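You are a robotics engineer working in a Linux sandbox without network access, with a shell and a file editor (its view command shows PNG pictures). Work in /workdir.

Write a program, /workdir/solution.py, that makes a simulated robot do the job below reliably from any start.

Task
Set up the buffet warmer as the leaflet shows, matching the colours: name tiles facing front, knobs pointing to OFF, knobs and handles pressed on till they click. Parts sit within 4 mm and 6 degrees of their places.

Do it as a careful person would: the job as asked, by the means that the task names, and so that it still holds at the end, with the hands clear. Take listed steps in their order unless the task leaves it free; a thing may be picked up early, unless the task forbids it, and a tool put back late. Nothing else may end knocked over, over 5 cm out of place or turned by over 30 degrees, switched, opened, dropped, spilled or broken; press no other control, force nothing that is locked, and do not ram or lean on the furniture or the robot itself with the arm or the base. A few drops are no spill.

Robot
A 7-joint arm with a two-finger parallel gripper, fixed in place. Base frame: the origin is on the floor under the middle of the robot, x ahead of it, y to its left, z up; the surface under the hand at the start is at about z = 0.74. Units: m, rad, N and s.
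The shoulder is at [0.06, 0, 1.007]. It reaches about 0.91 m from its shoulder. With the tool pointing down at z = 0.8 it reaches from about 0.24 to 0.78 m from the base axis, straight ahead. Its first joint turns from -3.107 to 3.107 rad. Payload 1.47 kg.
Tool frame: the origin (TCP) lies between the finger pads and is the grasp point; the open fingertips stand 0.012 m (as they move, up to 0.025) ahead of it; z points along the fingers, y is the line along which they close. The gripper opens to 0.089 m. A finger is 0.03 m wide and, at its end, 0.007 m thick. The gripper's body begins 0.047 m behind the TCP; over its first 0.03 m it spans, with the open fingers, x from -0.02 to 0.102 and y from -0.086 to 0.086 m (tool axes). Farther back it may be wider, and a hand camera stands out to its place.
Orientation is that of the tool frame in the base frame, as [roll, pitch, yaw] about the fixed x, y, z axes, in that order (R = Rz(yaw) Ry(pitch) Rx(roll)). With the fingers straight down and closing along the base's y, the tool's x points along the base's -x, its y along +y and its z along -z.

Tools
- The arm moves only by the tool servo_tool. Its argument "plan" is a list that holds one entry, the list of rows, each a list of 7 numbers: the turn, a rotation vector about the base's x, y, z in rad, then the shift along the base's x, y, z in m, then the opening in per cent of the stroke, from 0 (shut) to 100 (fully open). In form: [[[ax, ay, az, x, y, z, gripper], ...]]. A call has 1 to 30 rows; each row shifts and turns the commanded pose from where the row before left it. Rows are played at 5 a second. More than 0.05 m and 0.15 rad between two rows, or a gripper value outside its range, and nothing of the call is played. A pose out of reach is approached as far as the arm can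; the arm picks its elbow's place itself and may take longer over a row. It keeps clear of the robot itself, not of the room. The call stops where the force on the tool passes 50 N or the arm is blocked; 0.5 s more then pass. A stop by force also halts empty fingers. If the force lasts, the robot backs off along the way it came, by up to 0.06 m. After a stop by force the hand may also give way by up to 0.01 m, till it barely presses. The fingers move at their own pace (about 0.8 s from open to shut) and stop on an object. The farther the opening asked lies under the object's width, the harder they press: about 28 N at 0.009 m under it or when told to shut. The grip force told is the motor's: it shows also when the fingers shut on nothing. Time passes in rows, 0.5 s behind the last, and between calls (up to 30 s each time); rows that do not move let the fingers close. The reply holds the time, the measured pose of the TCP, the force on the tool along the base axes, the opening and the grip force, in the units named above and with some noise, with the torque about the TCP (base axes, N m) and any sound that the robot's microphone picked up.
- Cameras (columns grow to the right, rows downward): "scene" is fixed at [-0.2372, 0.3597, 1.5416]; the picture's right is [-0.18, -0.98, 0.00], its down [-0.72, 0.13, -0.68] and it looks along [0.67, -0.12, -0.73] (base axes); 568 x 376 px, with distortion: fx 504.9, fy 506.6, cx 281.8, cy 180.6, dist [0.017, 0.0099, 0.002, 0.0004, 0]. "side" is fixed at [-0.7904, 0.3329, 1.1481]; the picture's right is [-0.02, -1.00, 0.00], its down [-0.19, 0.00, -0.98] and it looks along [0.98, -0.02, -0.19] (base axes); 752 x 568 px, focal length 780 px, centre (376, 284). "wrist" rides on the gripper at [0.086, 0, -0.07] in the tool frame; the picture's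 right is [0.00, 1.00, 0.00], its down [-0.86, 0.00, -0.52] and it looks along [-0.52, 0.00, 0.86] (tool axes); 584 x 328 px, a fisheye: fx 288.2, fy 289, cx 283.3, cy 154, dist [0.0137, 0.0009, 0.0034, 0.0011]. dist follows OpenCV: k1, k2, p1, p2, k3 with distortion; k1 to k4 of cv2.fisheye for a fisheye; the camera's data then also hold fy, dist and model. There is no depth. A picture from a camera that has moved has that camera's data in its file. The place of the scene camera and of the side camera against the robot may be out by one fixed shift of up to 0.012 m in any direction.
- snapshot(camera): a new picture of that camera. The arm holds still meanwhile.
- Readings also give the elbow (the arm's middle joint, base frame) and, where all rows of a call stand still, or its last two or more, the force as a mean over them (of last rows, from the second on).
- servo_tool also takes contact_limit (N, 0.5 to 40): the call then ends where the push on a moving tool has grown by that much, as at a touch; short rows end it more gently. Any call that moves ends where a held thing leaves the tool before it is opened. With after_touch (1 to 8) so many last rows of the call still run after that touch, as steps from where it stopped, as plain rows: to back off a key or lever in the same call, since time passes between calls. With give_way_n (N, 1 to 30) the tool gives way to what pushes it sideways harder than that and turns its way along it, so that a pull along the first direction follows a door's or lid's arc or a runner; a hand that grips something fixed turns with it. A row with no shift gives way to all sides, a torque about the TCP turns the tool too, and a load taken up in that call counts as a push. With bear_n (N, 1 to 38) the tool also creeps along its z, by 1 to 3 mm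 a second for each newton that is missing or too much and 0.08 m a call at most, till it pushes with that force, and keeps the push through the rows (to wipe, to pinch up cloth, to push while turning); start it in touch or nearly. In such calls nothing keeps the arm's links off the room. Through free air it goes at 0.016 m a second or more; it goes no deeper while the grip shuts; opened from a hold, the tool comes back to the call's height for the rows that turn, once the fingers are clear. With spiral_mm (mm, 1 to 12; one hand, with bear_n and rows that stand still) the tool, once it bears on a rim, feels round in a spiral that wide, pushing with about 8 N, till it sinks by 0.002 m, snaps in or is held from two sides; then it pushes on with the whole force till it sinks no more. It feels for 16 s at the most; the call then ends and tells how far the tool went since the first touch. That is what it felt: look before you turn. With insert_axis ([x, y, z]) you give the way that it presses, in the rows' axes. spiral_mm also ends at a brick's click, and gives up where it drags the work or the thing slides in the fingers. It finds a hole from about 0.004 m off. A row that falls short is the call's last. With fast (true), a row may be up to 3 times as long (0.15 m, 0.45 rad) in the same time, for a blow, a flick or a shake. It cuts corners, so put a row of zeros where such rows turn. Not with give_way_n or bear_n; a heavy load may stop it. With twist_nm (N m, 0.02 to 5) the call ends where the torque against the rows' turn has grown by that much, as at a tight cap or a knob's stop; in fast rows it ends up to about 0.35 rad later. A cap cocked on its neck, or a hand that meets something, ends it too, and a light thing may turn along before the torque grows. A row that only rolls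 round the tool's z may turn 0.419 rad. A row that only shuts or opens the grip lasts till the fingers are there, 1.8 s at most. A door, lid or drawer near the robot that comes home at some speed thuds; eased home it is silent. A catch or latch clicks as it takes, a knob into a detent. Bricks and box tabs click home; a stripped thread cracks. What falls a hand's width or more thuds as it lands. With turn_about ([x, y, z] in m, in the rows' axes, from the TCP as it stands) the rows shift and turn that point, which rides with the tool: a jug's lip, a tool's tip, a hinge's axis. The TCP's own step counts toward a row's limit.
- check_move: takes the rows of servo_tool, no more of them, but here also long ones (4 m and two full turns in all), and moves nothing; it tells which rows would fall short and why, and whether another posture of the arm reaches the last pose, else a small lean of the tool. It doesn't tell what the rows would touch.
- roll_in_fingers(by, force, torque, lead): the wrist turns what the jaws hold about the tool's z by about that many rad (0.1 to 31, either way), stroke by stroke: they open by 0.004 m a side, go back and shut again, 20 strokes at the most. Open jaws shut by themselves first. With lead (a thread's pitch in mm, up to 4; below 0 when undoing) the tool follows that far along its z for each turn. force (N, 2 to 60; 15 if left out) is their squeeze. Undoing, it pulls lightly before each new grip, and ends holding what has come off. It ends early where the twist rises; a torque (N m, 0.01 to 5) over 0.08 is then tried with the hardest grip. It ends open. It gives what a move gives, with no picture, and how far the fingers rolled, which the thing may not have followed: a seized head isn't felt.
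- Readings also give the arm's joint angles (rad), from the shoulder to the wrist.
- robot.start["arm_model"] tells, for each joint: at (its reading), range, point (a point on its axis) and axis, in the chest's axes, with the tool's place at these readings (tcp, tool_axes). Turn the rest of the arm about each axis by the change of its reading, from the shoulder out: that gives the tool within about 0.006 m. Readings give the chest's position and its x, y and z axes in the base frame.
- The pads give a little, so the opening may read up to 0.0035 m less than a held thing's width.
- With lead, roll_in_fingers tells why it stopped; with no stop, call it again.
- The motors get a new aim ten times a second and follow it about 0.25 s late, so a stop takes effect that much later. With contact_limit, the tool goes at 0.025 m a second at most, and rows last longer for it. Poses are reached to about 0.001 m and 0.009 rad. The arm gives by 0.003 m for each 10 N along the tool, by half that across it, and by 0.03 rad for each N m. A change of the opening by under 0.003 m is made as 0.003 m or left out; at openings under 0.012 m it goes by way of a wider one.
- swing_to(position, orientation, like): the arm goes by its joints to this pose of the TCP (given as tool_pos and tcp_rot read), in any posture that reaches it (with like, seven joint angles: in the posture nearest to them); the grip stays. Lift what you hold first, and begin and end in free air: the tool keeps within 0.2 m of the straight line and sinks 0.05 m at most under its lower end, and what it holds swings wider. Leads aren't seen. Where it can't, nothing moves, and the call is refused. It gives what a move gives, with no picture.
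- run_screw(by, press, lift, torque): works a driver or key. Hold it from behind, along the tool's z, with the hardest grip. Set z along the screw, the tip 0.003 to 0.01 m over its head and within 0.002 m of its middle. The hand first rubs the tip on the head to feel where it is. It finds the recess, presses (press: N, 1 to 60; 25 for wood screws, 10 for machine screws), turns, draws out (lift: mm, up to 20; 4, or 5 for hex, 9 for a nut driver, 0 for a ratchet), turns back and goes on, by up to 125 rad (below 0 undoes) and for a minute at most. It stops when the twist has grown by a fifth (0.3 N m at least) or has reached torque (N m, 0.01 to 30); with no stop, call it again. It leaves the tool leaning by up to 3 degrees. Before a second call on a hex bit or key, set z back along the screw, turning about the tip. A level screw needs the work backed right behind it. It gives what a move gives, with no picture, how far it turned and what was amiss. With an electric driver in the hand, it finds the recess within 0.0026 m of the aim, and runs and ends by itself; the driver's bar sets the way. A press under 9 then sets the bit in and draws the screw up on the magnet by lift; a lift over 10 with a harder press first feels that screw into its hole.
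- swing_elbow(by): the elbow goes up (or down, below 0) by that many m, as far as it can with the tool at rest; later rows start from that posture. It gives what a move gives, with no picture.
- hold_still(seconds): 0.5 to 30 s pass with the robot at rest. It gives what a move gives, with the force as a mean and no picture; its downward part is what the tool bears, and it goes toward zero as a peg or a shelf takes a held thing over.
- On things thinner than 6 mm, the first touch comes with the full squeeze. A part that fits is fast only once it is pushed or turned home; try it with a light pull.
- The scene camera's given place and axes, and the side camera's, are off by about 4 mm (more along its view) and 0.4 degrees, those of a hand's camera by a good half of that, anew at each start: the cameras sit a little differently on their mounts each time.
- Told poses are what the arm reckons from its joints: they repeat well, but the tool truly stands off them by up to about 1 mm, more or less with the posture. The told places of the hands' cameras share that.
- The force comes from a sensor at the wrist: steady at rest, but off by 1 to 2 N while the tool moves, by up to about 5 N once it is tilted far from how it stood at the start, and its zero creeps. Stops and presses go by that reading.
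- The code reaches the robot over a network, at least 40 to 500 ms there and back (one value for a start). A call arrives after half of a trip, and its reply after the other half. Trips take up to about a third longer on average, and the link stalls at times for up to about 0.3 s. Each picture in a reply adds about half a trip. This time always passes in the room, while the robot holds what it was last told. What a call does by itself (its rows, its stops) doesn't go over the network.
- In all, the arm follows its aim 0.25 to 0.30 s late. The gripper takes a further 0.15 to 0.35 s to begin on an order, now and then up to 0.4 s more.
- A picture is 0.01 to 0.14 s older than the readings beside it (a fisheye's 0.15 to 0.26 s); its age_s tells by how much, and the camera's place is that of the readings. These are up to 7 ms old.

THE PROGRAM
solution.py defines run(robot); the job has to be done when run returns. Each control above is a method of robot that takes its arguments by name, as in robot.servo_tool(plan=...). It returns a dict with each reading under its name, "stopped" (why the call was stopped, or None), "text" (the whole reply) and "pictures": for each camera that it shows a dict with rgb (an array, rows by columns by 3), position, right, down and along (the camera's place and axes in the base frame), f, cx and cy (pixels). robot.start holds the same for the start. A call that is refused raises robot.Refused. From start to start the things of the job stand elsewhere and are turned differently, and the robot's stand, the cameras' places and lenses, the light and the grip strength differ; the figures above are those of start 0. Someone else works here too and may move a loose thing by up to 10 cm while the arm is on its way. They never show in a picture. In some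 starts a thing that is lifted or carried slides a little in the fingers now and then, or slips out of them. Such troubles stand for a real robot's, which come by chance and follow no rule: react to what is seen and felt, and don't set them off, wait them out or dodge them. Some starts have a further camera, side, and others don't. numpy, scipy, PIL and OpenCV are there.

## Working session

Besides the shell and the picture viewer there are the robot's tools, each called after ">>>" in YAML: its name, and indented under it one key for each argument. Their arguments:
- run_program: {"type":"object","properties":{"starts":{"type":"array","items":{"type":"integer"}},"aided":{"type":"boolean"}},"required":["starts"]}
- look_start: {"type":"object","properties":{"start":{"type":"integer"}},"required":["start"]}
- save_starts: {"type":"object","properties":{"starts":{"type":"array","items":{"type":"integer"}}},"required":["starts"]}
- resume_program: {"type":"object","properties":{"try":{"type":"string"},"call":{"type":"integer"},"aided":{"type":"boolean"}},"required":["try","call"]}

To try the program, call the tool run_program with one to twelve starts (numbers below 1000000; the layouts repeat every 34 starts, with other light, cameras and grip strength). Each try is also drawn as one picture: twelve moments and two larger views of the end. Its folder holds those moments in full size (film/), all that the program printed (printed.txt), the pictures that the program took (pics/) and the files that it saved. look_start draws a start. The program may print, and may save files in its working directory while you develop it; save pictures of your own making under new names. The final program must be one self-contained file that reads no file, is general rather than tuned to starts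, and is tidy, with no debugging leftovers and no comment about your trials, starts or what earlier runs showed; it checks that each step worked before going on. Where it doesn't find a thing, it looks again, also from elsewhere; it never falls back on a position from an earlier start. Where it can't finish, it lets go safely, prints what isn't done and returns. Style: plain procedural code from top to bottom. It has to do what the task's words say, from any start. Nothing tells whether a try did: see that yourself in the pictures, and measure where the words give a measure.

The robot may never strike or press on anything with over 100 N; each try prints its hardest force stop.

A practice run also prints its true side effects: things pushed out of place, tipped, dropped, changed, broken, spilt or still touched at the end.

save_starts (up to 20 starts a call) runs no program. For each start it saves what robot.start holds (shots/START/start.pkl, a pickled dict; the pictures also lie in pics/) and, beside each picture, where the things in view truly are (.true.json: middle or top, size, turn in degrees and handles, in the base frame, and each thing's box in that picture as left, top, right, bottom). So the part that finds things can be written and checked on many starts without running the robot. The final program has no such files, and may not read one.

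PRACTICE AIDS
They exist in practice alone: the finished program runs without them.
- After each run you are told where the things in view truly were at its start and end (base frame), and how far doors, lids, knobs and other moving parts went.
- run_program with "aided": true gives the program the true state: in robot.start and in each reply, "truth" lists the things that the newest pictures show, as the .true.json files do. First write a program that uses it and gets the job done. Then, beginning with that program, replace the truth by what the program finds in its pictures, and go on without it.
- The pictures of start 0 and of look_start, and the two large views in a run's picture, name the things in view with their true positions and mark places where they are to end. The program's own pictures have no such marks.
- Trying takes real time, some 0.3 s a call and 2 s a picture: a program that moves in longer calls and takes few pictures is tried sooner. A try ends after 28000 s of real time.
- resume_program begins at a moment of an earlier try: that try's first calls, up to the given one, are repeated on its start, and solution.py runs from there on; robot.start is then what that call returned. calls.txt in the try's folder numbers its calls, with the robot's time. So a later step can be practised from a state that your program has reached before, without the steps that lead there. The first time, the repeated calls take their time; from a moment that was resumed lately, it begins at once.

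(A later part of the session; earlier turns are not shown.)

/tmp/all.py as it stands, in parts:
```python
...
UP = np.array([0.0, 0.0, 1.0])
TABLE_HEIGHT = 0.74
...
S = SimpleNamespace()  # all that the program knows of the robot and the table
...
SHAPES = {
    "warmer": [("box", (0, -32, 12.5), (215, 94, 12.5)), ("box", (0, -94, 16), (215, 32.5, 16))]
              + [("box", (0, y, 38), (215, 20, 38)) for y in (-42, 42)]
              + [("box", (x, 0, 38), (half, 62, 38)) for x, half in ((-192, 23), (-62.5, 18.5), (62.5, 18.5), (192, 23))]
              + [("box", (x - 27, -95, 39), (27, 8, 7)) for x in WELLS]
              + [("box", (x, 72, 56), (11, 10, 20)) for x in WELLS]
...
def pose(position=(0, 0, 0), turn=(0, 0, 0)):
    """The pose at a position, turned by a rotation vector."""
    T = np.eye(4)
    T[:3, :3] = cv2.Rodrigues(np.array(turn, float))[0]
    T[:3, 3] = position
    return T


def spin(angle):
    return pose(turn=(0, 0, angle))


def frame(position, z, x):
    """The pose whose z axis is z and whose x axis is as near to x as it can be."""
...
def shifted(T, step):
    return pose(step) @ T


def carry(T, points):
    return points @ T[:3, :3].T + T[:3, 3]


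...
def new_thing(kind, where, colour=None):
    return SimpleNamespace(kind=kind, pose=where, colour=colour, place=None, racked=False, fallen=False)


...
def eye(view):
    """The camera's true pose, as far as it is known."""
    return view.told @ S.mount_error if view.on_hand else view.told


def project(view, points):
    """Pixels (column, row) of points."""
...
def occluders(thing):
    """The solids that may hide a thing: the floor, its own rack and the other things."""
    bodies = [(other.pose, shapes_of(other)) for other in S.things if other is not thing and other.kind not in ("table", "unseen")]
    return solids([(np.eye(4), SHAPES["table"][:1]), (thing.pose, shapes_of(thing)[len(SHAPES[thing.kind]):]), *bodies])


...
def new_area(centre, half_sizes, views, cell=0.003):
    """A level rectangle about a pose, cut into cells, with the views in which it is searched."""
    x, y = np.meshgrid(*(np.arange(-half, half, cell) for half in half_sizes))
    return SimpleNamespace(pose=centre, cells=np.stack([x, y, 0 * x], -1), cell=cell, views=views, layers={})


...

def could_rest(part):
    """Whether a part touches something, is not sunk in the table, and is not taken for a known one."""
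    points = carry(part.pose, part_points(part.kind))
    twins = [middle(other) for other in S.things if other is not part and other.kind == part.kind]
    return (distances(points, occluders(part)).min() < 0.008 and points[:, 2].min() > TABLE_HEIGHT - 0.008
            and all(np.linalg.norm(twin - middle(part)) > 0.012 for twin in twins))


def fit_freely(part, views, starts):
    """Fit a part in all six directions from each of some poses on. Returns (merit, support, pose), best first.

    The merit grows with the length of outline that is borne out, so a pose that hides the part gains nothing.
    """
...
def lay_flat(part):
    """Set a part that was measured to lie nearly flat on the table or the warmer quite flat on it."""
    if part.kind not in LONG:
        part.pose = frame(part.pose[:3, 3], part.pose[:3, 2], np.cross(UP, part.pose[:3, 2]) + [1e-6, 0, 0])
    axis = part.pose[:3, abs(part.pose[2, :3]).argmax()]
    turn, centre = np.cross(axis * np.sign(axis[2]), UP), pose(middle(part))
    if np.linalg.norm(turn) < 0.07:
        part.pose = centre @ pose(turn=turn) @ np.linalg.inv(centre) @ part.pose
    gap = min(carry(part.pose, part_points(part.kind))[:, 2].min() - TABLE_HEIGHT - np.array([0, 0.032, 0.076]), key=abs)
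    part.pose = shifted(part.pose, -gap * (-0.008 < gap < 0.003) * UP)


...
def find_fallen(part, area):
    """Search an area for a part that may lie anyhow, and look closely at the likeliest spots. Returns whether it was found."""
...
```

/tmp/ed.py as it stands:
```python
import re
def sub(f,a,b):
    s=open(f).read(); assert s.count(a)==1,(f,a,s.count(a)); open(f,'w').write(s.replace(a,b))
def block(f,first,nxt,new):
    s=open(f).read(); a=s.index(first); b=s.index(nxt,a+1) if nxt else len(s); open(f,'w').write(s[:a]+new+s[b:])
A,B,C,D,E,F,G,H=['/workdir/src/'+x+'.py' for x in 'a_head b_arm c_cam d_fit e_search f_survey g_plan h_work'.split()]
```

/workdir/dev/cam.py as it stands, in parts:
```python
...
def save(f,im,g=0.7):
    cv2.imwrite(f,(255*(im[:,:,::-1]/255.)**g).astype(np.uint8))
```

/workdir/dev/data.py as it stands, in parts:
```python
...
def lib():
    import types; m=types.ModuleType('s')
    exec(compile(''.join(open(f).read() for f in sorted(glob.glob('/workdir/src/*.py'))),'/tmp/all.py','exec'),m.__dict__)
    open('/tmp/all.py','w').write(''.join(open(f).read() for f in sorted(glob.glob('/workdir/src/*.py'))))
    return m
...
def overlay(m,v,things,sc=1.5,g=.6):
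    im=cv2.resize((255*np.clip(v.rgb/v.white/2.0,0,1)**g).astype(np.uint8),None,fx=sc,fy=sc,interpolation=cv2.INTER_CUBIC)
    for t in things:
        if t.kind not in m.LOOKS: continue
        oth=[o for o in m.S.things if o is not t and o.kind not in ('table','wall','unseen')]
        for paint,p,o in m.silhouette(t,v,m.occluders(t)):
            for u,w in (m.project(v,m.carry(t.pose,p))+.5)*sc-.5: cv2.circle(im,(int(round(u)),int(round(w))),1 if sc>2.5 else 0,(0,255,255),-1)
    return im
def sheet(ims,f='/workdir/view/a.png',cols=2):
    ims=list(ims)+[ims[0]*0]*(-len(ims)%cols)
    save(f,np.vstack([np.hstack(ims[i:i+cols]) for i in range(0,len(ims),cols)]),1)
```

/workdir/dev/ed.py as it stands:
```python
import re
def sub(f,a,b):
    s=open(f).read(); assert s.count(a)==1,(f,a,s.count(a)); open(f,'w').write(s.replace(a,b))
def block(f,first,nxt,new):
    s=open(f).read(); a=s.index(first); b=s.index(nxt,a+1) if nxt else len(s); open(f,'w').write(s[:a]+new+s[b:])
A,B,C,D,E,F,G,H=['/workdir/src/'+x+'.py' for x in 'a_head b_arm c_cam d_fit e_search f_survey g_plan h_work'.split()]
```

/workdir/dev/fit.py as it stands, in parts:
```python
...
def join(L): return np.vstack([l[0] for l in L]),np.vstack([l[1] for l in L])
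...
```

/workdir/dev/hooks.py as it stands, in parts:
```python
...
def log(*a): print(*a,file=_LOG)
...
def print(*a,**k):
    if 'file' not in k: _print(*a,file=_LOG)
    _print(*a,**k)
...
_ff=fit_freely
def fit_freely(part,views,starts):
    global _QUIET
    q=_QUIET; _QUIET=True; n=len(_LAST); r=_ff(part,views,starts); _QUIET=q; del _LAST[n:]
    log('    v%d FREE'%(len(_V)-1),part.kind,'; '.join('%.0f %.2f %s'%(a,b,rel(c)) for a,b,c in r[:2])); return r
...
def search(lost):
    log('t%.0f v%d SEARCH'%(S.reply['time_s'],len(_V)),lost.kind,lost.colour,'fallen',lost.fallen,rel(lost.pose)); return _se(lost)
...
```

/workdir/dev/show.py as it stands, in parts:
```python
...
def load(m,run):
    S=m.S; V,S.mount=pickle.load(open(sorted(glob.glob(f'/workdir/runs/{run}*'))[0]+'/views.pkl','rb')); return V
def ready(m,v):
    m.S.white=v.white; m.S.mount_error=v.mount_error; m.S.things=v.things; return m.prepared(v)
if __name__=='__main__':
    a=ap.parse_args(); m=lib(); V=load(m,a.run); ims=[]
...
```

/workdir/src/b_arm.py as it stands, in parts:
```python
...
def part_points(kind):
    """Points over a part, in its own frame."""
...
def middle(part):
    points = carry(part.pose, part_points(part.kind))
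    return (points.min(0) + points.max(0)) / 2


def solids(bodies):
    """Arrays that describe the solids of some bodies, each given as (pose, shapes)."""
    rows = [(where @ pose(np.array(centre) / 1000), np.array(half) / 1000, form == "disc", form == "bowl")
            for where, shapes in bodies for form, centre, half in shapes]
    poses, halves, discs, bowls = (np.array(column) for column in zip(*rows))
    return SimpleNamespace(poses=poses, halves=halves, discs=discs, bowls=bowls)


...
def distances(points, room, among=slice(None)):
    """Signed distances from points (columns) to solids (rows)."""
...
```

```bash
cd /workdir; grep -nE "DROP|SEARCH|LOCATE|STOPOVER|FREE|TRUE located|^(a|the) " runs/030_start24/log.txt | cut -c1-200 | awk '!/no place to look/' | head -90
```

```text
8:    DROP handle None at [ 74.1 -96.2 155.9] r[   0.8   -0.6 -142.8]
10:a handle: it is not in the fingers
11:t123 v13 SEARCH handle None fallen True [ 75.3 -96.5 155.5] r[   0.8   -0.6 -142.6]
12:    v15 FREE handle 16 0.26 [ 50.4 -68.4  60.5] r[-39.7 -19.2 170.8]; 14 0.39 [197.1 -80.4  -4.3] r[ 5.2  2.4 90. ]
13:    v19 FREE handle 
14:t163 v19 LOCATE handle None False [ 50.4 -68.4  60.5] r[-39.7 -19.2 170.8] tilt 29
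15:    v23 FREE handle 
16:t198 v23 LOCATE handle None False [197.1 -80.4  -4.3] r[ 5.2  2.4 90. ] tilt 5
17:    v27 FREE handle 11 0.33 [294.  -40.    9.5] r[ 72.  -66.4 -72.1]
18:t229 v27 LOCATE handle None True [294. -40.  12.] r[ 72.  -66.4 -72.1] tilt 89
19:    STOPOVER handle 7s None
36:    STOPOVER handle 6s None
37:a handle: no grip reaches both it and its place
40:    STOPOVER handle 5s None
41:a handle: no grip reaches both it and its place
44:    STOPOVER handle 5s None
45:a handle: no grip reaches both it and its place
48:    STOPOVER handle 6s None
49:a handle: no grip reaches both it and its place
52:    STOPOVER handle 6s None
53:a handle: no grip reaches both it and its place
56:    STOPOVER handle 5s None
57:a handle: no grip reaches both it and its place
60:    STOPOVER handle 5s None
61:a handle: no grip reaches both it and its place
129:    DROP knob None at [ -55.  -128.7  131.4] r[-1.3  1.1 65.8]
133:a knob: it is not in the fingers
134:t683 v50 SEARCH knob None fallen True [ -55.1 -128.6  131.3] r[-1.3  1.2 65.8]
135:    v52 FREE knob 30 0.54 [ -58.4 -126.    20.5] r[  64.8 -128.    72.8]; 29 0.47 [ -57.8 -128.6    6.3] r[ 18.4 -31.1 125. ]
136:    v56 FREE knob 41 0.42 [ -57.1 -135.     3.7] r[ -1.8  -5.  -92.3]; 40 0.39 [ -57.3 -124.    20. ] r[  55.1 -116.8   81.4]
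137:t718 v56 LOCATE knob None True [ -57.8 -133.4   21.1] r[171.6  36.    1.5] tilt 175
138:      TRUE located-est [ 0.7 -3.9  3.8] yaw -15.5 tilt 87
141:    STOPOVER knob 7s None
142:a knob: no grip reaches both it and its place
146:    STOPOVER knob 7s None
147:a knob: no grip reaches both it and its place
151:    STOPOVER knob 7s None
152:a knob: no grip reaches both it and its place
156:    STOPOVER knob 7s None
157:a knob: no grip reaches both it and its place
161:    STOPOVER knob 9s None
162:a knob: no grip reaches both it and its place
166:    STOPOVER knob 9s None
167:a knob: no grip reaches both it and its place
204:    DROP crock green at [-339.  -268.2  165.3] r[-0.4 -0.1 28.2]
208:the green crock: it is not in the fingers
209:t1003 v83 SEARCH crock green fallen True [-339.2 -268.3  165.3] r[-0.4 -0.1 28.2]
210:    v85 FREE crock 
211:    v94 FREE crock 
212:the green crock: the green crock was not found
214:t1115 v97 SEARCH crock green fallen False [ 181.8 -121.3    0. ] r[0.  0.  0.2]
215:    v99 FREE crock 
216:    v108 FREE crock 
217:the green crock: the green crock was not found
219:t1223 v111 SEARCH crock green fallen False [ 181.7 -121.2    0. ] r[0.  0.  0.2]
220:    v113 FREE crock 
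221:    v122 FREE crock 
222:the green crock: the green crock was not found
224:t1331 v125 SEARCH crock green fallen False [ 182.  -121.2    0. ] r[0.  0.  0.2]
225:    v127 FREE crock 
226:    v136 FREE crock 
227:the green crock: the green crock was not found
229:t1443 v139 SEARCH crock green fallen False [ 181.7 -121.4    0. ] r[0.  0.  0.2]
230:    v141 FREE crock 
231:    v150 FREE crock 7 0.30 [629.3  33.1  65.7] r[83.5 -5.5 99.6]; 3 0.27 [647.2  62.7  72.7] r[ 30.4  65.2 -17.4]
236:    STOPOVER crock 2s None
237:the green crock: no grip reaches both it and its place
244:    DROP lid None at [ 259.4 -247.5  193.8] r[  0.2   0.  -42.5]
248:a lid: it is not in the fingers
249:t1625 v158 SEARCH lid None fallen True [ 258.9 -246.8  193.3] r[  0.2   0.  -42.5]
250:    v160 FREE lid 
252:    v169 FREE lid 
253:a lid: a lid was not found
306:    DROP tile red at [-176.1 -274.    43.4] r[ 0.4 -0.1  1.1]
309:the red tile: it is not in the fingers
310:t1929 v186 SEARCH tile red fallen True [-176.1 -274.1   43.3] r[ 0.4 -0.1  1.1]
311:    v188 FREE tile 83 0.80 [-203.2 -292.8   27.9] r[73.5 71.3 78. ]; 82 0.80 [-159.5 -288.3   26.9] r[-59.5 -75.   69.1]
312:    v192 FREE tile 148 0.80 [-179.2 -312.    28. ] r[   5.7 -124.5 -124.7]; 147 0.79 [-203.1 -292.2   28.1] r[67.3 73.2 73.4]
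313:t1971 v192 LOCATE tile red True [-203.1 -292.1   35. ] r[66.7 73.1 73.1] tilt 90
314:      TRUE located-est [ 0.4  0.  -8. ] yaw -90.0 tilt 90
317:    STOPOVER tile 0s ('[-195.9 -297.9   12. ] r[0.  0.  1.4]', 'cost 2.4')
323:the red tile: the fingers did not get hold of it
324:t2006 v195 SEARCH tile red fallen True [-202.6 -292.4   35. ] r[67.1 72.6 72.6]
325:    v197 FREE tile 93 0.89 [-203.2 -292.5   26.9] r[72.8 69.9 78.5]; 92 0.84 [-203.  -292.3   30.8] r[78.9 73.1 76.5]
326:    v201 FREE tile 161 0.85 [-203.1 -292.1   28.8] r[68.5 73.2 73.7]; 161 0.83 [-183.3 -268.2   29.4] r[  -7.   127.7 -122.3]
327:t2058 v201 LOCATE tile red True [-203.1 -292.1   35. ] r[66.7 73.1 73.1] tilt 90
328:      TRUE located-est [ 0.4  0.  -8. ] yaw -90.1 tilt 90
331:    STOPOVER tile 1s ('[-195.9 -297.9   12. ] r[0.  0.  1.4]', 'cost 2.4')
336:the red tile: the fingers did not get hold of it
337:t2094 v204 SEARCH tile red fallen True [-202.6 -292.1   35. ] r[66.9 72.8 72.8]
```

```bash
cd /workdir; cat dev/mshow.py; python - <<'E'
from PIL import Image
import glob
for r in (24,25,28,29):
    fs=sorted(glob.glob(f'/workdir/runs/030_start{r}/film/*')); print(r,[f.split('/')[-1] for f in fs][-4:])
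E
```

```text
# mshow.py zoom scale cols run:v,v run:v,v ... (n prefix: no outline)
from show import *
m=lib(); z,sc,cols=int(sys.argv[1]),float(sys.argv[2]),int(sys.argv[3]); ims=[]
for arg in sys.argv[4:]:
    run,vs=arg.split(':'); V=load(m,run)
    for k in vs.split(','):
        bare=k[0]=='n'; k=int(k.lstrip('n')); v=ready(m,V[k]); T=[]
        for kind,col,P0,P in v.fits:
            c=[t for t in v.things if t.kind==kind and t.colour==col]
            h=[x for x in c if x.is_held]
            t=h[0] if h else min(c,key=lambda t:np.linalg.norm(t.pose[:3,3]-P0[:3,3])) if c else m.new_thing(kind,P,col)
            t.pose=P
            if not any(t is x for x in T): T.append(t)
        im=overlay(m,v,[] if bare else T,sc)
        if z:
            c=m.project(v,m.carry(T[0].pose,m.part_points(T[0].kind)).mean(0)) if T else np.array([283,200])
            o=(np.clip(c-z/2,0,[584-z,328-z])*sc).astype(int); n=int(z*sc)-1; im=im[o[1]:o[1]+n,o[0]:o[0]+n].copy()
        cv2.putText(im,run.split('start')[-1]+':%d'%k,(3,14),0,.5,(255,255,0),1); ims.append(im)
sheet(ims,cols=cols)
24 ['08_1476s.png', '09_1831s.png', '10_2152s.png', '11_2580s.png']
25 ['08_1860s.png', '09_2302s.png', '10_3190s.png', '11_3652s.png']
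28 ['08_2199s.png', '09_2731s.png', '10_3554s.png', '11_3845s.png']
29 ['08_2089s.png', '09_2578s.png', '10_3528s.png', '11_3742s.png']
```

```bash
cd /workdir; for r in 25 28 29; do echo == $r; grep -E "DROP|LOCATE|STOPOVER|TRUE located|SEARCH.*True|stopped|^(a|the) " runs/030_start$r/log.txt | grep -v " play " | sed 's/  */ /g' | cut -c1-125 | awk '{k=$0; gsub(/[0-9]+s/,"",k)} !(s[k]++)' | head -48; done
```

```text
== 25
 DROP handle None at [ 26.9 -194.2 47.8] r[ 0. -0.1 -7.9]
a handle: it is not in the fingers
t192 v16 SEARCH handle None fallen True [ 26.9 -194.3 47.8] r[ 0. -0.1 -7.9]
t232 v22 LOCATE handle None True [ 160.6 -118.5 -0. ] r[-0. 0. 0.2] tilt 0
 STOPOVER handle 5s None
a handle: no grip reaches both it and its place
a handle: it is not where it was
t263 v27 SEARCH handle None fallen True [ 171.4 -113.9 -0. ] r[-0. 0. -0.6]
a handle: there is no place to look from
a knob: the fingers did not get hold of it
 DROP crock yellow at [-364. -93.7 88.5] r[-0.2 0.5 16.5]
the yellow crock: it is not in the fingers
t666 v67 SEARCH crock yellow fallen True [-363.9 -94. 88.2] r[-0.2 0.5 16.5]
the yellow crock: the yellow crock was not found
 DROP lid None at [187.7 -51.1 155. ] r[ 0. 0.8 -31.1]
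a lid: it is not in the fingers
t1384 v159 SEARCH lid None fallen True [187.5 -50.4 154.8] r[ -0.1 0.8 -31. ]
t1434 v165 LOCATE lid None False [ 23.4 -52.2 100.8] r[ 14.2 126.8 -115.5] tilt 95
 TRUE located-est [ 259.7 -187.5 -75.4] yaw -89.7 tilt 0
t1474 v169 LOCATE lid None True [-83.2 -47.8 49.4] r[90. 0.3 0.3] tilt 90
 TRUE located-est [ 366. -191.8 -26.2] yaw 88.2 tilt 0
 STOPOVER lid 3s None
t1571 v177 LOCATE lid None True [ 1.3 -0.5 97.2] r[ 0. -0. -106.9] tilt 0
 TRUE located-est [-0.2 -0.2 1.5] yaw -119.5 tilt 4
 DROP spoon green at [ 48.1 -261.7 52.3] r[-0. 0.1 5.2]
the green spoon: it is not in the fingers
t1986 v204 SEARCH spoon green fallen True [ 48.9 -260.7 55. ] r[ 0.1 -0.1 5.2]
t2031 v210 LOCATE spoon green True [ 47.8 -260.1 11.6] r[0. 0. 4.7] tilt 0
 TRUE located-est [ 0.3 -0.2 0.7] yaw 0.8 tilt 0
the green spoon: there is no place to look from
t2169 v226 LOCATE lid None True [ 2.9 -0.3 96.9] r[ 2.9 -3.7 -103.4] tilt 4
 TRUE located-est [-0.1 -0.4 2. ] yaw -122.8 tilt 4
t2910 v327 LOCATE lid None True [ 2.8 -0.6 96.9] r[ 2.9 -3.7 -105.1] tilt 4
 TRUE located-est [ 0. -0.1 2. ] yaw -121.1 tilt 4
stopped: there is no place to look from
== 28
 DROP handle None at [ 164.5 -123.8 136.1] r[ -6.9 1.5 161.9]
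a handle: it is not in the fingers
t192 v16 SEARCH handle None fallen True [ 164.3 -123.9 136.5] r[ -7. 1.5 161.9]
t234 v22 LOCATE handle None True [ 145.1 -130.8 9.6] r[90. -3.4 -3.4] tilt 90
 STOPOVER handle 2s ('[-78. 0. 85.5] r[69.3 69.3 69.3]', 'cost 2.2')
t315 v29 LOCATE handle None True [-77. -0.2 85.6] r[69.3 69.3 69.3] tilt 90
 DROP knob None at [ -78.7 -147.6 87.9] r[ 1.6 -0.7 59.2]
a knob: it is not in the fingers
t421 v35 SEARCH knob None fallen True [ -79.1 -147.4 87.9] r[ 1.7 -0.7 58.8]
t459 v41 LOCATE knob None True [ -79. -148.3 0. ] r[ 0. -0. -10.9] tilt 0
 TRUE located-est [-0.4 -0.1 -0. ] yaw 69.9 tilt 0
 DROP crock yellow at [-328.9 -74.6 112.2] r[-0.1 0.2 13.2]
the yellow crock: it is not in the fingers
t780 v59 SEARCH crock yellow fallen True [-329. -74.7 112. ] r[-0.2 0.2 13.2]
the yellow crock: the yellow crock was not found
the yellow crock: it is not where it was
the red crock: the yellow crock was not found
 DROP lid None at [ 260.5 -229.5 154.3] r[ -0. -0.1 -45.1]
a lid: it is not in the fingers
t1384 v135 SEARCH lid None fallen True [ 260. -229.4 154.1] r[ -0. -0.1 -45.1]
t1436 v141 LOCATE lid None False [-150.8 -32.8 76.2] r[-6. -4.8 0. ] tilt 8
 TRUE located-est [ 412.4 -199.9 -76.4] yaw 88.8 tilt 0
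a lid: a lid was not found
 DROP tile yellow at [-152.3 -95. 73. ] r[-0.1 0.1 0.3]
the yellow tile: it is not in the fingers
t1664 v163 SEARCH tile yellow fallen True [-152.1 -95.3 73. ] r[-0.1 0.1 -0.2]
t1703 v169 LOCATE tile yellow True [-104.4 -119.9 42.6] r[-93.4 -91.5 58.5] tilt 120
 TRUE located-est [ -1.3 -18.1 -9.5] yaw -90.0 tilt 0
the yellow tile: it is not where it was
t1718 v171 SEARCH tile yellow fallen True [-104.3 -120.2 42.6] r[-92.6 -92.6 59.2]
t1753 v177 LOCATE tile yellow True [ -97.6 -135.5 19.4] r[ -5.6 -60.5 11.3] tilt 61
 TRUE located-est [-7.8 -3.9 -8.1] yaw -21.4 tilt 0
the yellow tile: the fingers did not get hold of it
t1787 v180 SEARCH tile yellow fallen True [ -95.5 -137.3 19.4] r[ -7.5 -60.2 7.9]
t1829 v186 LOCATE tile yellow True [-121.8 -101.9 7.4] r[ 13. 125.3 -123. ] tilt 91
 TRUE located-est [ -1.6 -16. 15.2] yaw -174.7 tilt 0
 STOPOVER tile 6s None
the yellow tile: no grip reaches both it and its place
 DROP spoon green at [ 42.4 -233.5 49. ] r[ 0.1 -0.1 -4.9]
the green spoon: it is not in the fingers
t2141 v215 SEARCH spoon green fallen True [ 43.8 -231.6 53.6] r[ 0.5 -0.3 -5. ]
t2191 v221 LOCATE spoon green True [ 42.9 -233.6 12.5] r[ 0. -0. -4.4] tilt 0
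 TRUE located-est [-0.6 0.1 -0.5] yaw -0.6 tilt 0
t2278 v229 LOCATE spoon green True [125.3 74.7 40.1] r[0. 0. 0.8] tilt 0
 TRUE located-est [ 0.2 -0.5 -0.1] yaw -0.7 tilt 0
t2340 v237 LOCATE spoon green True [126.1 74.9 40.2] r[ 0. -0. 0.4] tilt 0
 TRUE located-est [-0.5 -0.7 -0.1] yaw -0.3 tilt 0
t3102 v336 LOCATE spoon green True [125.5 74.7 40.4] r[ 0. -0. 0.7] tilt 0
== 29
 DROP handle None at [ 46.9 -180.7 74.4] r[ 0. -0. 175.2]
a handle: it is not in the fingers
t198 v16 SEARCH handle None fallen True [ 46.9 -180.7 74.3] r[ 0. -0. 175.2]
t246 v22 LOCATE handle None True [ 163.1 -118. -0.1] r[-0. 0. 0.1] tilt 0
 STOPOVER handle 4s None
a handle: no grip reaches both it and its place
a handle: it is not where it was
t279 v27 SEARCH handle None fallen True [ 169.8 -114.4 -0.1] r[-0. 0. 0.4]
t321 v33 LOCATE handle None True [333.6 -38.8 9.6] r[81. 0.8 0.1] tilt 81
 DROP knob None at [-103.9 -172.9 39.6] r[ 0.1 0.2 -41.3]
a knob: it is not in the fingers
t450 v46 SEARCH knob None fallen True [-103.7 -173. 39.6] r[ 0.2 0.2 -41.4]
t540 v61 LOCATE knob None False [-160.6 40. 74.4] r[-1.3 -2.5 0. ] tilt 3
 TRUE located-est [ -35.3 -207.8 -74.5] yaw 6.8 tilt 0
a knob: a knob was not found
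t779 v80 LOCATE knob None True [304. -71.4 3.5] r[14.5 -1.3 -9.9] tilt 15
 TRUE located-est [-273.4 -20.6 28.7] yaw 10.8 tilt 0
a knob: its pointer does not show
t793 v82 SEARCH knob None fallen True [304.1 -68.7 3.5] r[14.5 -1.3 -9.9]
t834 v88 LOCATE knob None False [201.4 -38.7 81.5] r[ 67.8 19.2 -13.7] tilt 70
 TRUE located-est [-172.5 -46.5 -42.9] yaw 1.3 tilt 0
t866 v92 LOCATE knob None False [ 93.2 -42.6 89.6] r[ 82.2 53.9 -44.6] tilt 95
 TRUE located-est [-63.6 -41.9 -46.8] yaw -12.2 tilt 0
t894 v96 LOCATE knob None True [304. -71.6 3.2] r[13.3 -0.8 -7. ] tilt 13
 TRUE located-est [-273.5 -20.6 29. ] yaw 7.9 tilt 0
t906 v98 SEARCH knob None fallen True [304. -69.2 3.2] r[13.3 -0.8 -7. ]
t947 v104 LOCATE knob None False [201.6 -39. 82.6] r[ 69.9 18.3 -11.2] tilt 72
 TRUE located-est [-172.7 -46. -43.7] yaw -0.6 tilt 0
t974 v108 LOCATE knob None True [303. -73.1 1.2] r[ 4.9 0.7 16.8] tilt 5
 TRUE located-est [-273.1 -20.5 30.8] yaw -15.9 tilt 0
t992 v110 SEARCH knob None fallen True [302.5 -71.8 1.2] r[ 4.9 0.7 16.8]
t1044 v116 LOCATE knob None False [198.9 -44.2 92.6] r[-52. 94.9 -40.7] tilt 105
 TRUE located-est [-178.4 -50.2 -48.1] yaw 100.4 tilt 0
t1083 v120 LOCATE knob None True [303.4 -71.5 2.6] r[10.7 -0.6 -6.9] tilt 11
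 TRUE located-est [-273. -21.1 29.5] yaw 7.8 tilt 0
t1102 v122 SEARCH knob None fallen True [303.7 -70.2 2.6] r[10.7 -0.6 -6.9]
t1152 v128 LOCATE knob None False [200.4 -38.5 79. ] r[ 67.3 18.8 -12.4] tilt 70
 TRUE located-est [-171.6 -46.7 -40.5] yaw 0.7 tilt 0
t1185 v132 LOCATE knob None True [302.9 -70.6 3. ] r[12.2 0.4 3.8] tilt 12
 TRUE located-est [-272.9 -21.8 29.2] yaw -3.0 tilt 0
t1202 v134 SEARCH knob None fallen True [303.2 -69.4 3. ] r[12.2 0.4 3.8]
t1251 v140 LOCATE knob None False [200.1 -38.4 78.6] r[ 50.7 -66.9 103.9] tilt 71
 TRUE located-est [-171.2 -46.7 -40. ] yaw -150.6 tilt 0
t1282 v144 LOCATE knob None True [304.5 -73.4 1.6] r[ 6.4 -1.7 -30.5] tilt 7
 TRUE located-est [-273.7 -20.1 30.4] yaw 31.4 tilt 0
t1299 v146 SEARCH knob None fallen True [304.6 -71.8 1.6] r[ 6.4 -1.7 -30.5]
t1348 v152 LOCATE knob None False [200.4 -38.3 78. ] r[ 19.7 -97.1 142.8] tilt 69
 TRUE located-est [-171.4 -46.9 -39.6] yaw 178.6 tilt 0
```

```bash
cd /workdir/dev; python mshow.py 0 0.9 3 030_start24:n13,n14,n83,n84,n158,n159,n54,n55,n190
```

```text
(no output)
```

View /workdir/view/a.png

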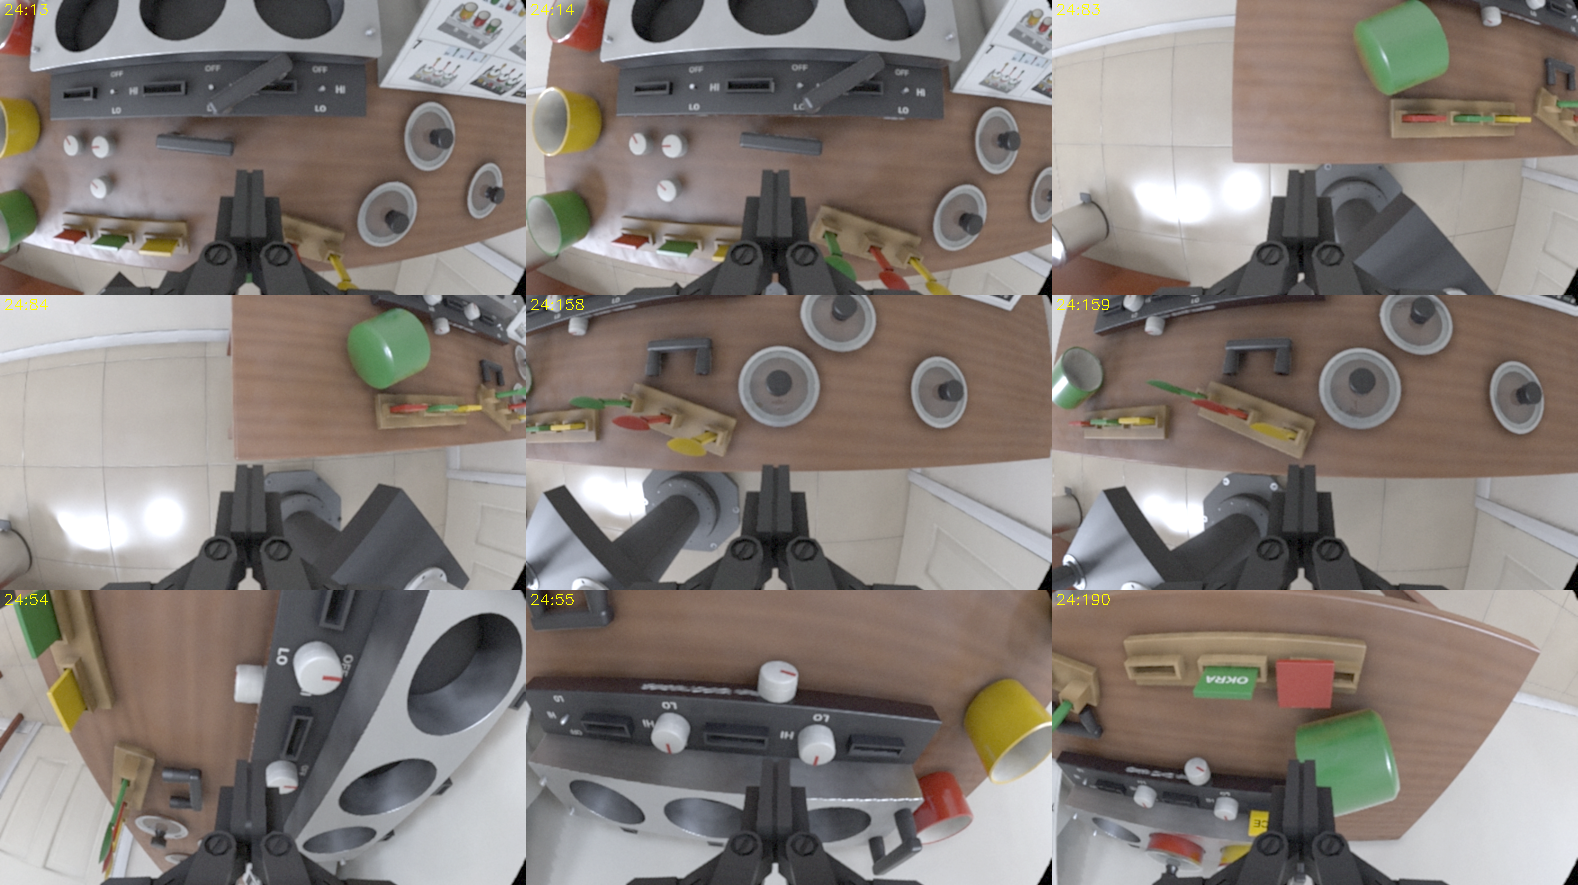

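```bash
cd /workdir; grep -E "DROP|SEARCH.*True|stopped|57|rises|force on" runs/030_start29/log.txt | grep -E "DROP|SEARCH|play" | sed 's/  */ /g' | cut -c1-220 | grep -v "SEARCH knob" | awk '!/bear_n/' | head -24; cd dev; python mshow.py 0 0.9 3 030_start25:n16,n67,n159 030_start28:n59,n135,n163 030_start29:n16,n46,n77
```

```text
 DROP handle None at [ 46.9 -180.7 74.4] r[ 0. -0. 175.2]
t198 v16 SEARCH handle None fallen True [ 46.9 -180.7 74.3] r[ 0. -0. 175.2]
t279 v27 SEARCH handle None fallen True [ 169.8 -114.4 -0.1] r[-0. 0. 0.4]
 DROP knob None at [-103.9 -172.9 39.6] r[ 0.1 0.2 -41.3]
 DROP crock yellow at [-174.3 -38. 161.2] r[ -0.2 -0.2 -11.1]
t1547 v171 SEARCH crock yellow fallen True [-175.2 -36.6 162.4] r[ -0.1 -0.2 -11.5]
 DROP lid None at [ 298.1 -214.9 193.2] r[ 0. 0.6 -51.1]
t2324 v263 SEARCH lid None fallen True [ 297.4 -214.1 193.2] r[ -0. 0.5 -51.1]
t2575 v290 SEARCH tile yellow fallen False [ -27.3 -301.5 12. ] r[ 0. 0. -10.9]
 DROP tile red at [ -60.4 -138. 64.3] r[-0.3 0.3 -3.3]
t2677 v299 SEARCH tile red fallen True [ -60.2 -137.6 64.7] r[-0.2 0.2 -3.3]
t2779 v315 SEARCH tile red fallen True [651.1 -10.3 185.9] r[-124. -49.4 -70.4]
 t2916 play {} asked [296.3 6.9 34.7] went [228.4 -15.2 33.5] F [-4.2 -4. 2.8] gap 6.4 | stopped in row 10: the force on the tool passed its limit at stops so far: 1, the hardest at 57 N
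```

View /workdir/view/a.png

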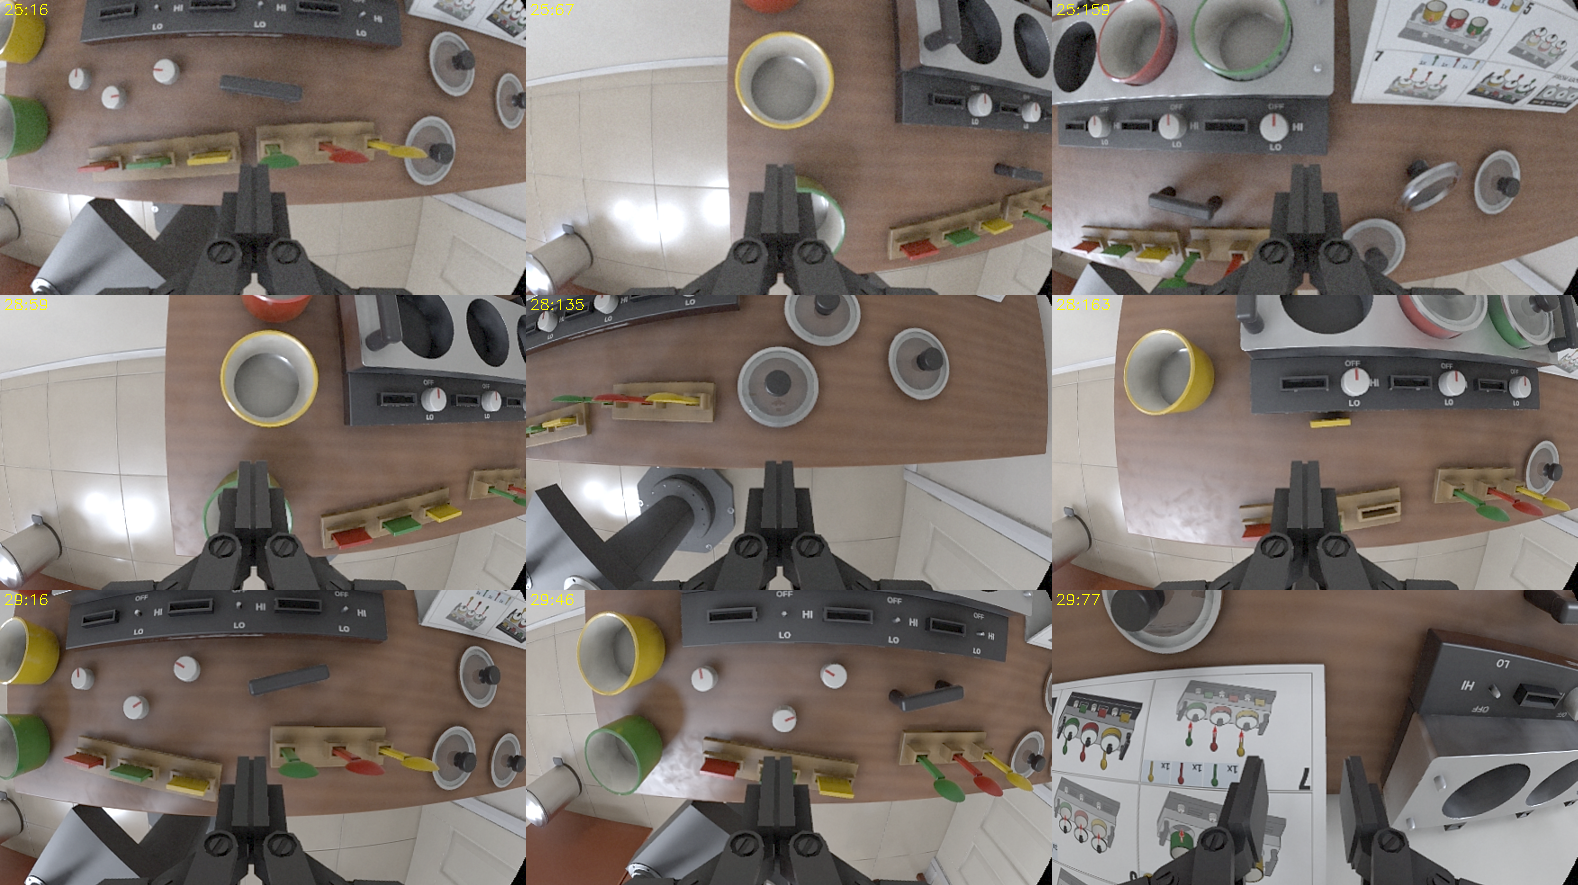

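```bash
cd /workdir; python - <<'E'
import sys; sys.path.insert(0,'/workdir/dev')
from ed import *
block(E,"def could_rest(part):","def fit_freely",'''def could_rest(part):
    """Whether a part is over the table and touches something, and is neither a known one nor a picture on the leaflet."""
    points, centre = carry(part.pose, part_points(part.kind)), middle(part)
    height = points[:, 2].min() - TABLE_HEIGHT
    twins = [middle(other) for other in S.things if other is not part and other.kind == part.kind]
    return (-0.008 < height and min(height, distances(points, occluders(part)).min()) < 0.008
            and (abs(carry(np.linalg.inv(S.table_top.pose), centre)[:2]) < (0.62, 0.24)).all()
            and distances(centre[None], solids([(S.leaflet.pose, SHAPES["leaflet"])])).min() > 0.012
            and all(np.linalg.norm(twin - centre) > 0.012 for twin in twins))


''')
sub(E,'''    gap = min(carry(part.pose, part_points(part.kind))[:, 2].min() - TABLE_HEIGHT - np.array([0, 0.032, 0.076]), key=abs)
    part.pose = shifted(part.pose, -gap * (-0.008 < gap < 0.003) * UP)''','''    lowest = carry(part.pose, part_points(part.kind))[:, 2].min() - TABLE_HEIGHT
    x, y, _ = carry(np.linalg.inv(S.warmer.pose), middle(part))
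    gap = lowest - (0 if abs(x) > 0.215 or y < -0.1265 else 0.032 if y < -0.062 else 0.076)
    part.pose = shifted(part.pose, -gap * (-0.005 < gap < 0.003) * UP)''')
E
sed -n '/t2779/,/t2916/p' runs/030_start29/log.txt | sed 's/  */ /g' | cut -c1-190 | tail -22
cat > dev/t78.py <<'E'
from show import *
import re
m=lib(); S=m.S
def scene(v):
    S.held=None
    for t in S.things:
        if t.kind=='table': S.table_top=t
        if t.kind=='warmer': S.warmer=t
        if t.kind=='leaflet': S.leaflet=t
    S.things=[t for t in S.things if t.kind!='unseen']
    S.frame=S.warmer.pose@m.spin(np.pi*(S.warmer.pose[:2,1]@S.warmer.pose[:2,3]<0)); S.back=S.table_top.pose[:3,1]
def cases(runs):
    for run in runs:
        txt=open(f'/workdir/runs/{run}/log.txt').read(); V=load(m,run)
        for blk in txt.split('DROP')[1:]:
            x=re.search(r'v(\d+) SEARCH (\w+) (\w+) fallen True \[(.*?)\]',blk); k=int(x[1]); views=[ready(m,v) for v in V[k:k+3]]; scene(views[0])
            yield run[-2:]+':%d'%k,x[2],None if x[3]=='None' else x[3],views,m.carry(S.warmer.pose,np.array(x[4].split(),float)/1e3)
if __name__=='__main__':
  ims=[]
  for name,kind,col,views,lost in cases(sys.argv[2:]):
    p=m.new_thing(kind,np.eye(4),col); t0=time.time(); got=[]
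    m.locate=lambda part:got.append(part.pose)
    ff=m.fit_freely; res=[]
    def fit_freely(*a): res.append(ff(*a)); return res[-1]
    m.fit_freely=fit_freely
    m.find_fallen(p,m.new_area(m.frame(np.r_[lost[:2],.74],m.UP,S.frame[:3,0]),(.22,.22),views,.004)); m.fit_freely=ff
    out=[]
    for P in got:
        p.pose=P; e=[e for e in res[0] if e[2] is P][0]; out.append('%.0f %.2f %s t%.0f'%(e[0],e[1],np.round(m.carry(np.linalg.inv(S.warmer.pose),m.middle(p))*1e3),np.degrees(np.arccos(np.clip(P[2,2],-1,1)))))
    print(name,kind,'%.0fs'%(time.time()-t0),' | '.join(out),flush=True)
    p.pose=got[0] if got else m.pose(lost)
    v=views[0]; im=overlay(m,v,[p] if got else [],1.7); z=130; o=(np.clip(m.project(v,m.middle(p))-z/2,0,[584-z,328-z])*1.7).astype(int); im=im[o[1]:o[1]+220,o[0]:o[0]+220].copy(); cv2.putText(im,name,(3,14),0,.45,(255,255,0),1); ims.append(im)
  np.save('/tmp/%s.npy'%sys.argv[1],ims)
E
cd dev; (python t78.py a 030_start24 030_start25 > /tmp/o1 2>&1 & python t78.py b 030_start28 030_start29 > /tmp/o2 2>&1; wait); cat /tmp/o1 /tmp/o2; python -c "
from data import *
sheet([*np.load('/tmp/a.npy'),*np.load('/tmp/b.npy')],cols=7)"
```

```text
t2823 v321 LOCATE tile red False [507.6 -60.4 60.8] r[ 29.7 -40.3 86.7] tilt 45
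 TRUE located-est [-614. -114.6 -73.5] yaw -65.9 tilt 90
the red tile: there is no place to look from
 v323 fit warmer 0.88 d [0.1 0. 0. ] t [0. 0. 0.] [0. 0. 0.] r[0. 0. 0.]
the red tile: there is no place to look from
 v325 fit warmer 0.88 d [-0.1 0.1 0. ] t [0. 0. 0.] [0. 0. 0.] r[ 0. 0. -0.]
the red tile: there is no place to look from
 v327 fit warmer 0.87 d [ 0.1 -0.2 0. ] t [ 0. 0. -0.1] [0. 0. 0.] r[ 0. 0. -0.]
the red tile: there is no place to look from
 v328 fit tile 0.47 d [-0.5 -3.7 0. ] t [ 0. 0. -1.5] [-104.5 -304.2 11.9] r[ 0. 0. -2.7]
 shows 0.50
t2868 TAKE tile green cost 2.1 w6 grip z [ 0.5 -0. -0.9] x [ 0.9 -0. 0.5] at [-104.5 -304.2 11.9] r[ 0. 0. -2.7] [ 1. -0.3 0.1 2.7 -0.6 1. 2.2]
 v329 fit tile 0.45 d [-1.7 -6.1 0. ] t [ 0. 0. -8.2] [-106.2 -310.3 11.9] r[ 0. 0. -10.9]
 shows 0.53
the green tile: it has moved
 v330 fit tile 0.80 d [-0.2 -0.2 0. ] t [ 0. 0. -2.5] [-106.5 -310.5 11.9] r[ 0. 0. -13.4]
 shows 0.75
t2888 TAKE tile green cost 1.7 w6 grip z [ 0.5 -0. -0.9] x [ 0.9 -0. 0.5] at [-106.5 -310.5 11.9] r[ 0. 0. -13.4] [ 0.9 -0.3 0.1 2.7 -0.5 1.1 2.4]
 v331 fit tile 0.65 d [-0.1 -0.4 0. ] t [ 0. 0. -0.5] [-106.6 -310.9 11.9] r[ 0. 0. -13.9]
 shows 0.64
 t2909 play {} asked [0. 0. 0.] went [0. 0.1 0.1] F [ 0.6 -0.8 0.7] gap 6.0 | 
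 t2916 NEWPOS buffet warmer [604. 304. 783.] tilt 0 yaw -43.0 tool [524.8 148.4 863. ] was [array([580., 286., 783.])]
24:13 handle 15s 20 0.32 [  34. -162.   24.] t1 | 20 0.29 [-81. -72.  76.] t26
24:50 knob 10s 34 0.58 [ -57. -135.   15.] t120 | 6 0.41 [-183.  -15.   86.] t5 | 5 0.35 [  8. -39.  67.] t91
24:83 crock 13s 79 0.42 [-227. -217.   46.] t95
24:158 lid 12s 287 0.85 [ 259. -247.   24.] t0
24:186 tile 5s 83 0.82 [-181. -291.   27.] t93
25:16 handle 14s 91 0.63 [  33. -195.   25.] t6 | 13 0.28 [ 161. -118.   22.] t3
25:67 crock 12s 121 0.52 [-360.  -89.   38.] t1
25:159 lid 11s 
25:204 spoon 9s 70 0.68 [  48. -260.   75.] t0
28:16 handle 15s 100 0.54 [ 144. -155.    7.] t88 | 16 0.27 [  9. -76.  96.] t162 | 11 0.36 [204. -80.  20.] t3
28:35 knob 9s 72 0.73 [ -79. -148.   10.] t3
28:59 crock 13s 156 0.61 [-312.  -73.   38.] t1
28:135 lid 11s 294 0.88 [ 260. -230.   24.] t0 | 8 0.74 [-152.  -31.   98.] t8
28:163 tile 5s 64 0.67 [-125. -140.   26.] t0 | 32 0.49 [-289. -102.   26.] t62
28:215 spoon 9s 70 0.70 [  43. -234.   77.] t2
29:16 handle 14s 84 0.62 [  86. -182.   24.] t1 | 24 0.33 [ 162. -118.   23.] t1 | 6 0.51 [-163.  -32.   83.] t89
29:46 knob 9s 70 0.75 [ -97. -221.   10.] t1
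29:171 crock 13s 
29:263 lid 10s 302 0.88 [ 304. -218.   24.] t0 | 6 0.63 [-130.  -21.   96.] t2
29:299 tile 5s 60 0.61 [-108. -191.    3.] t109
```

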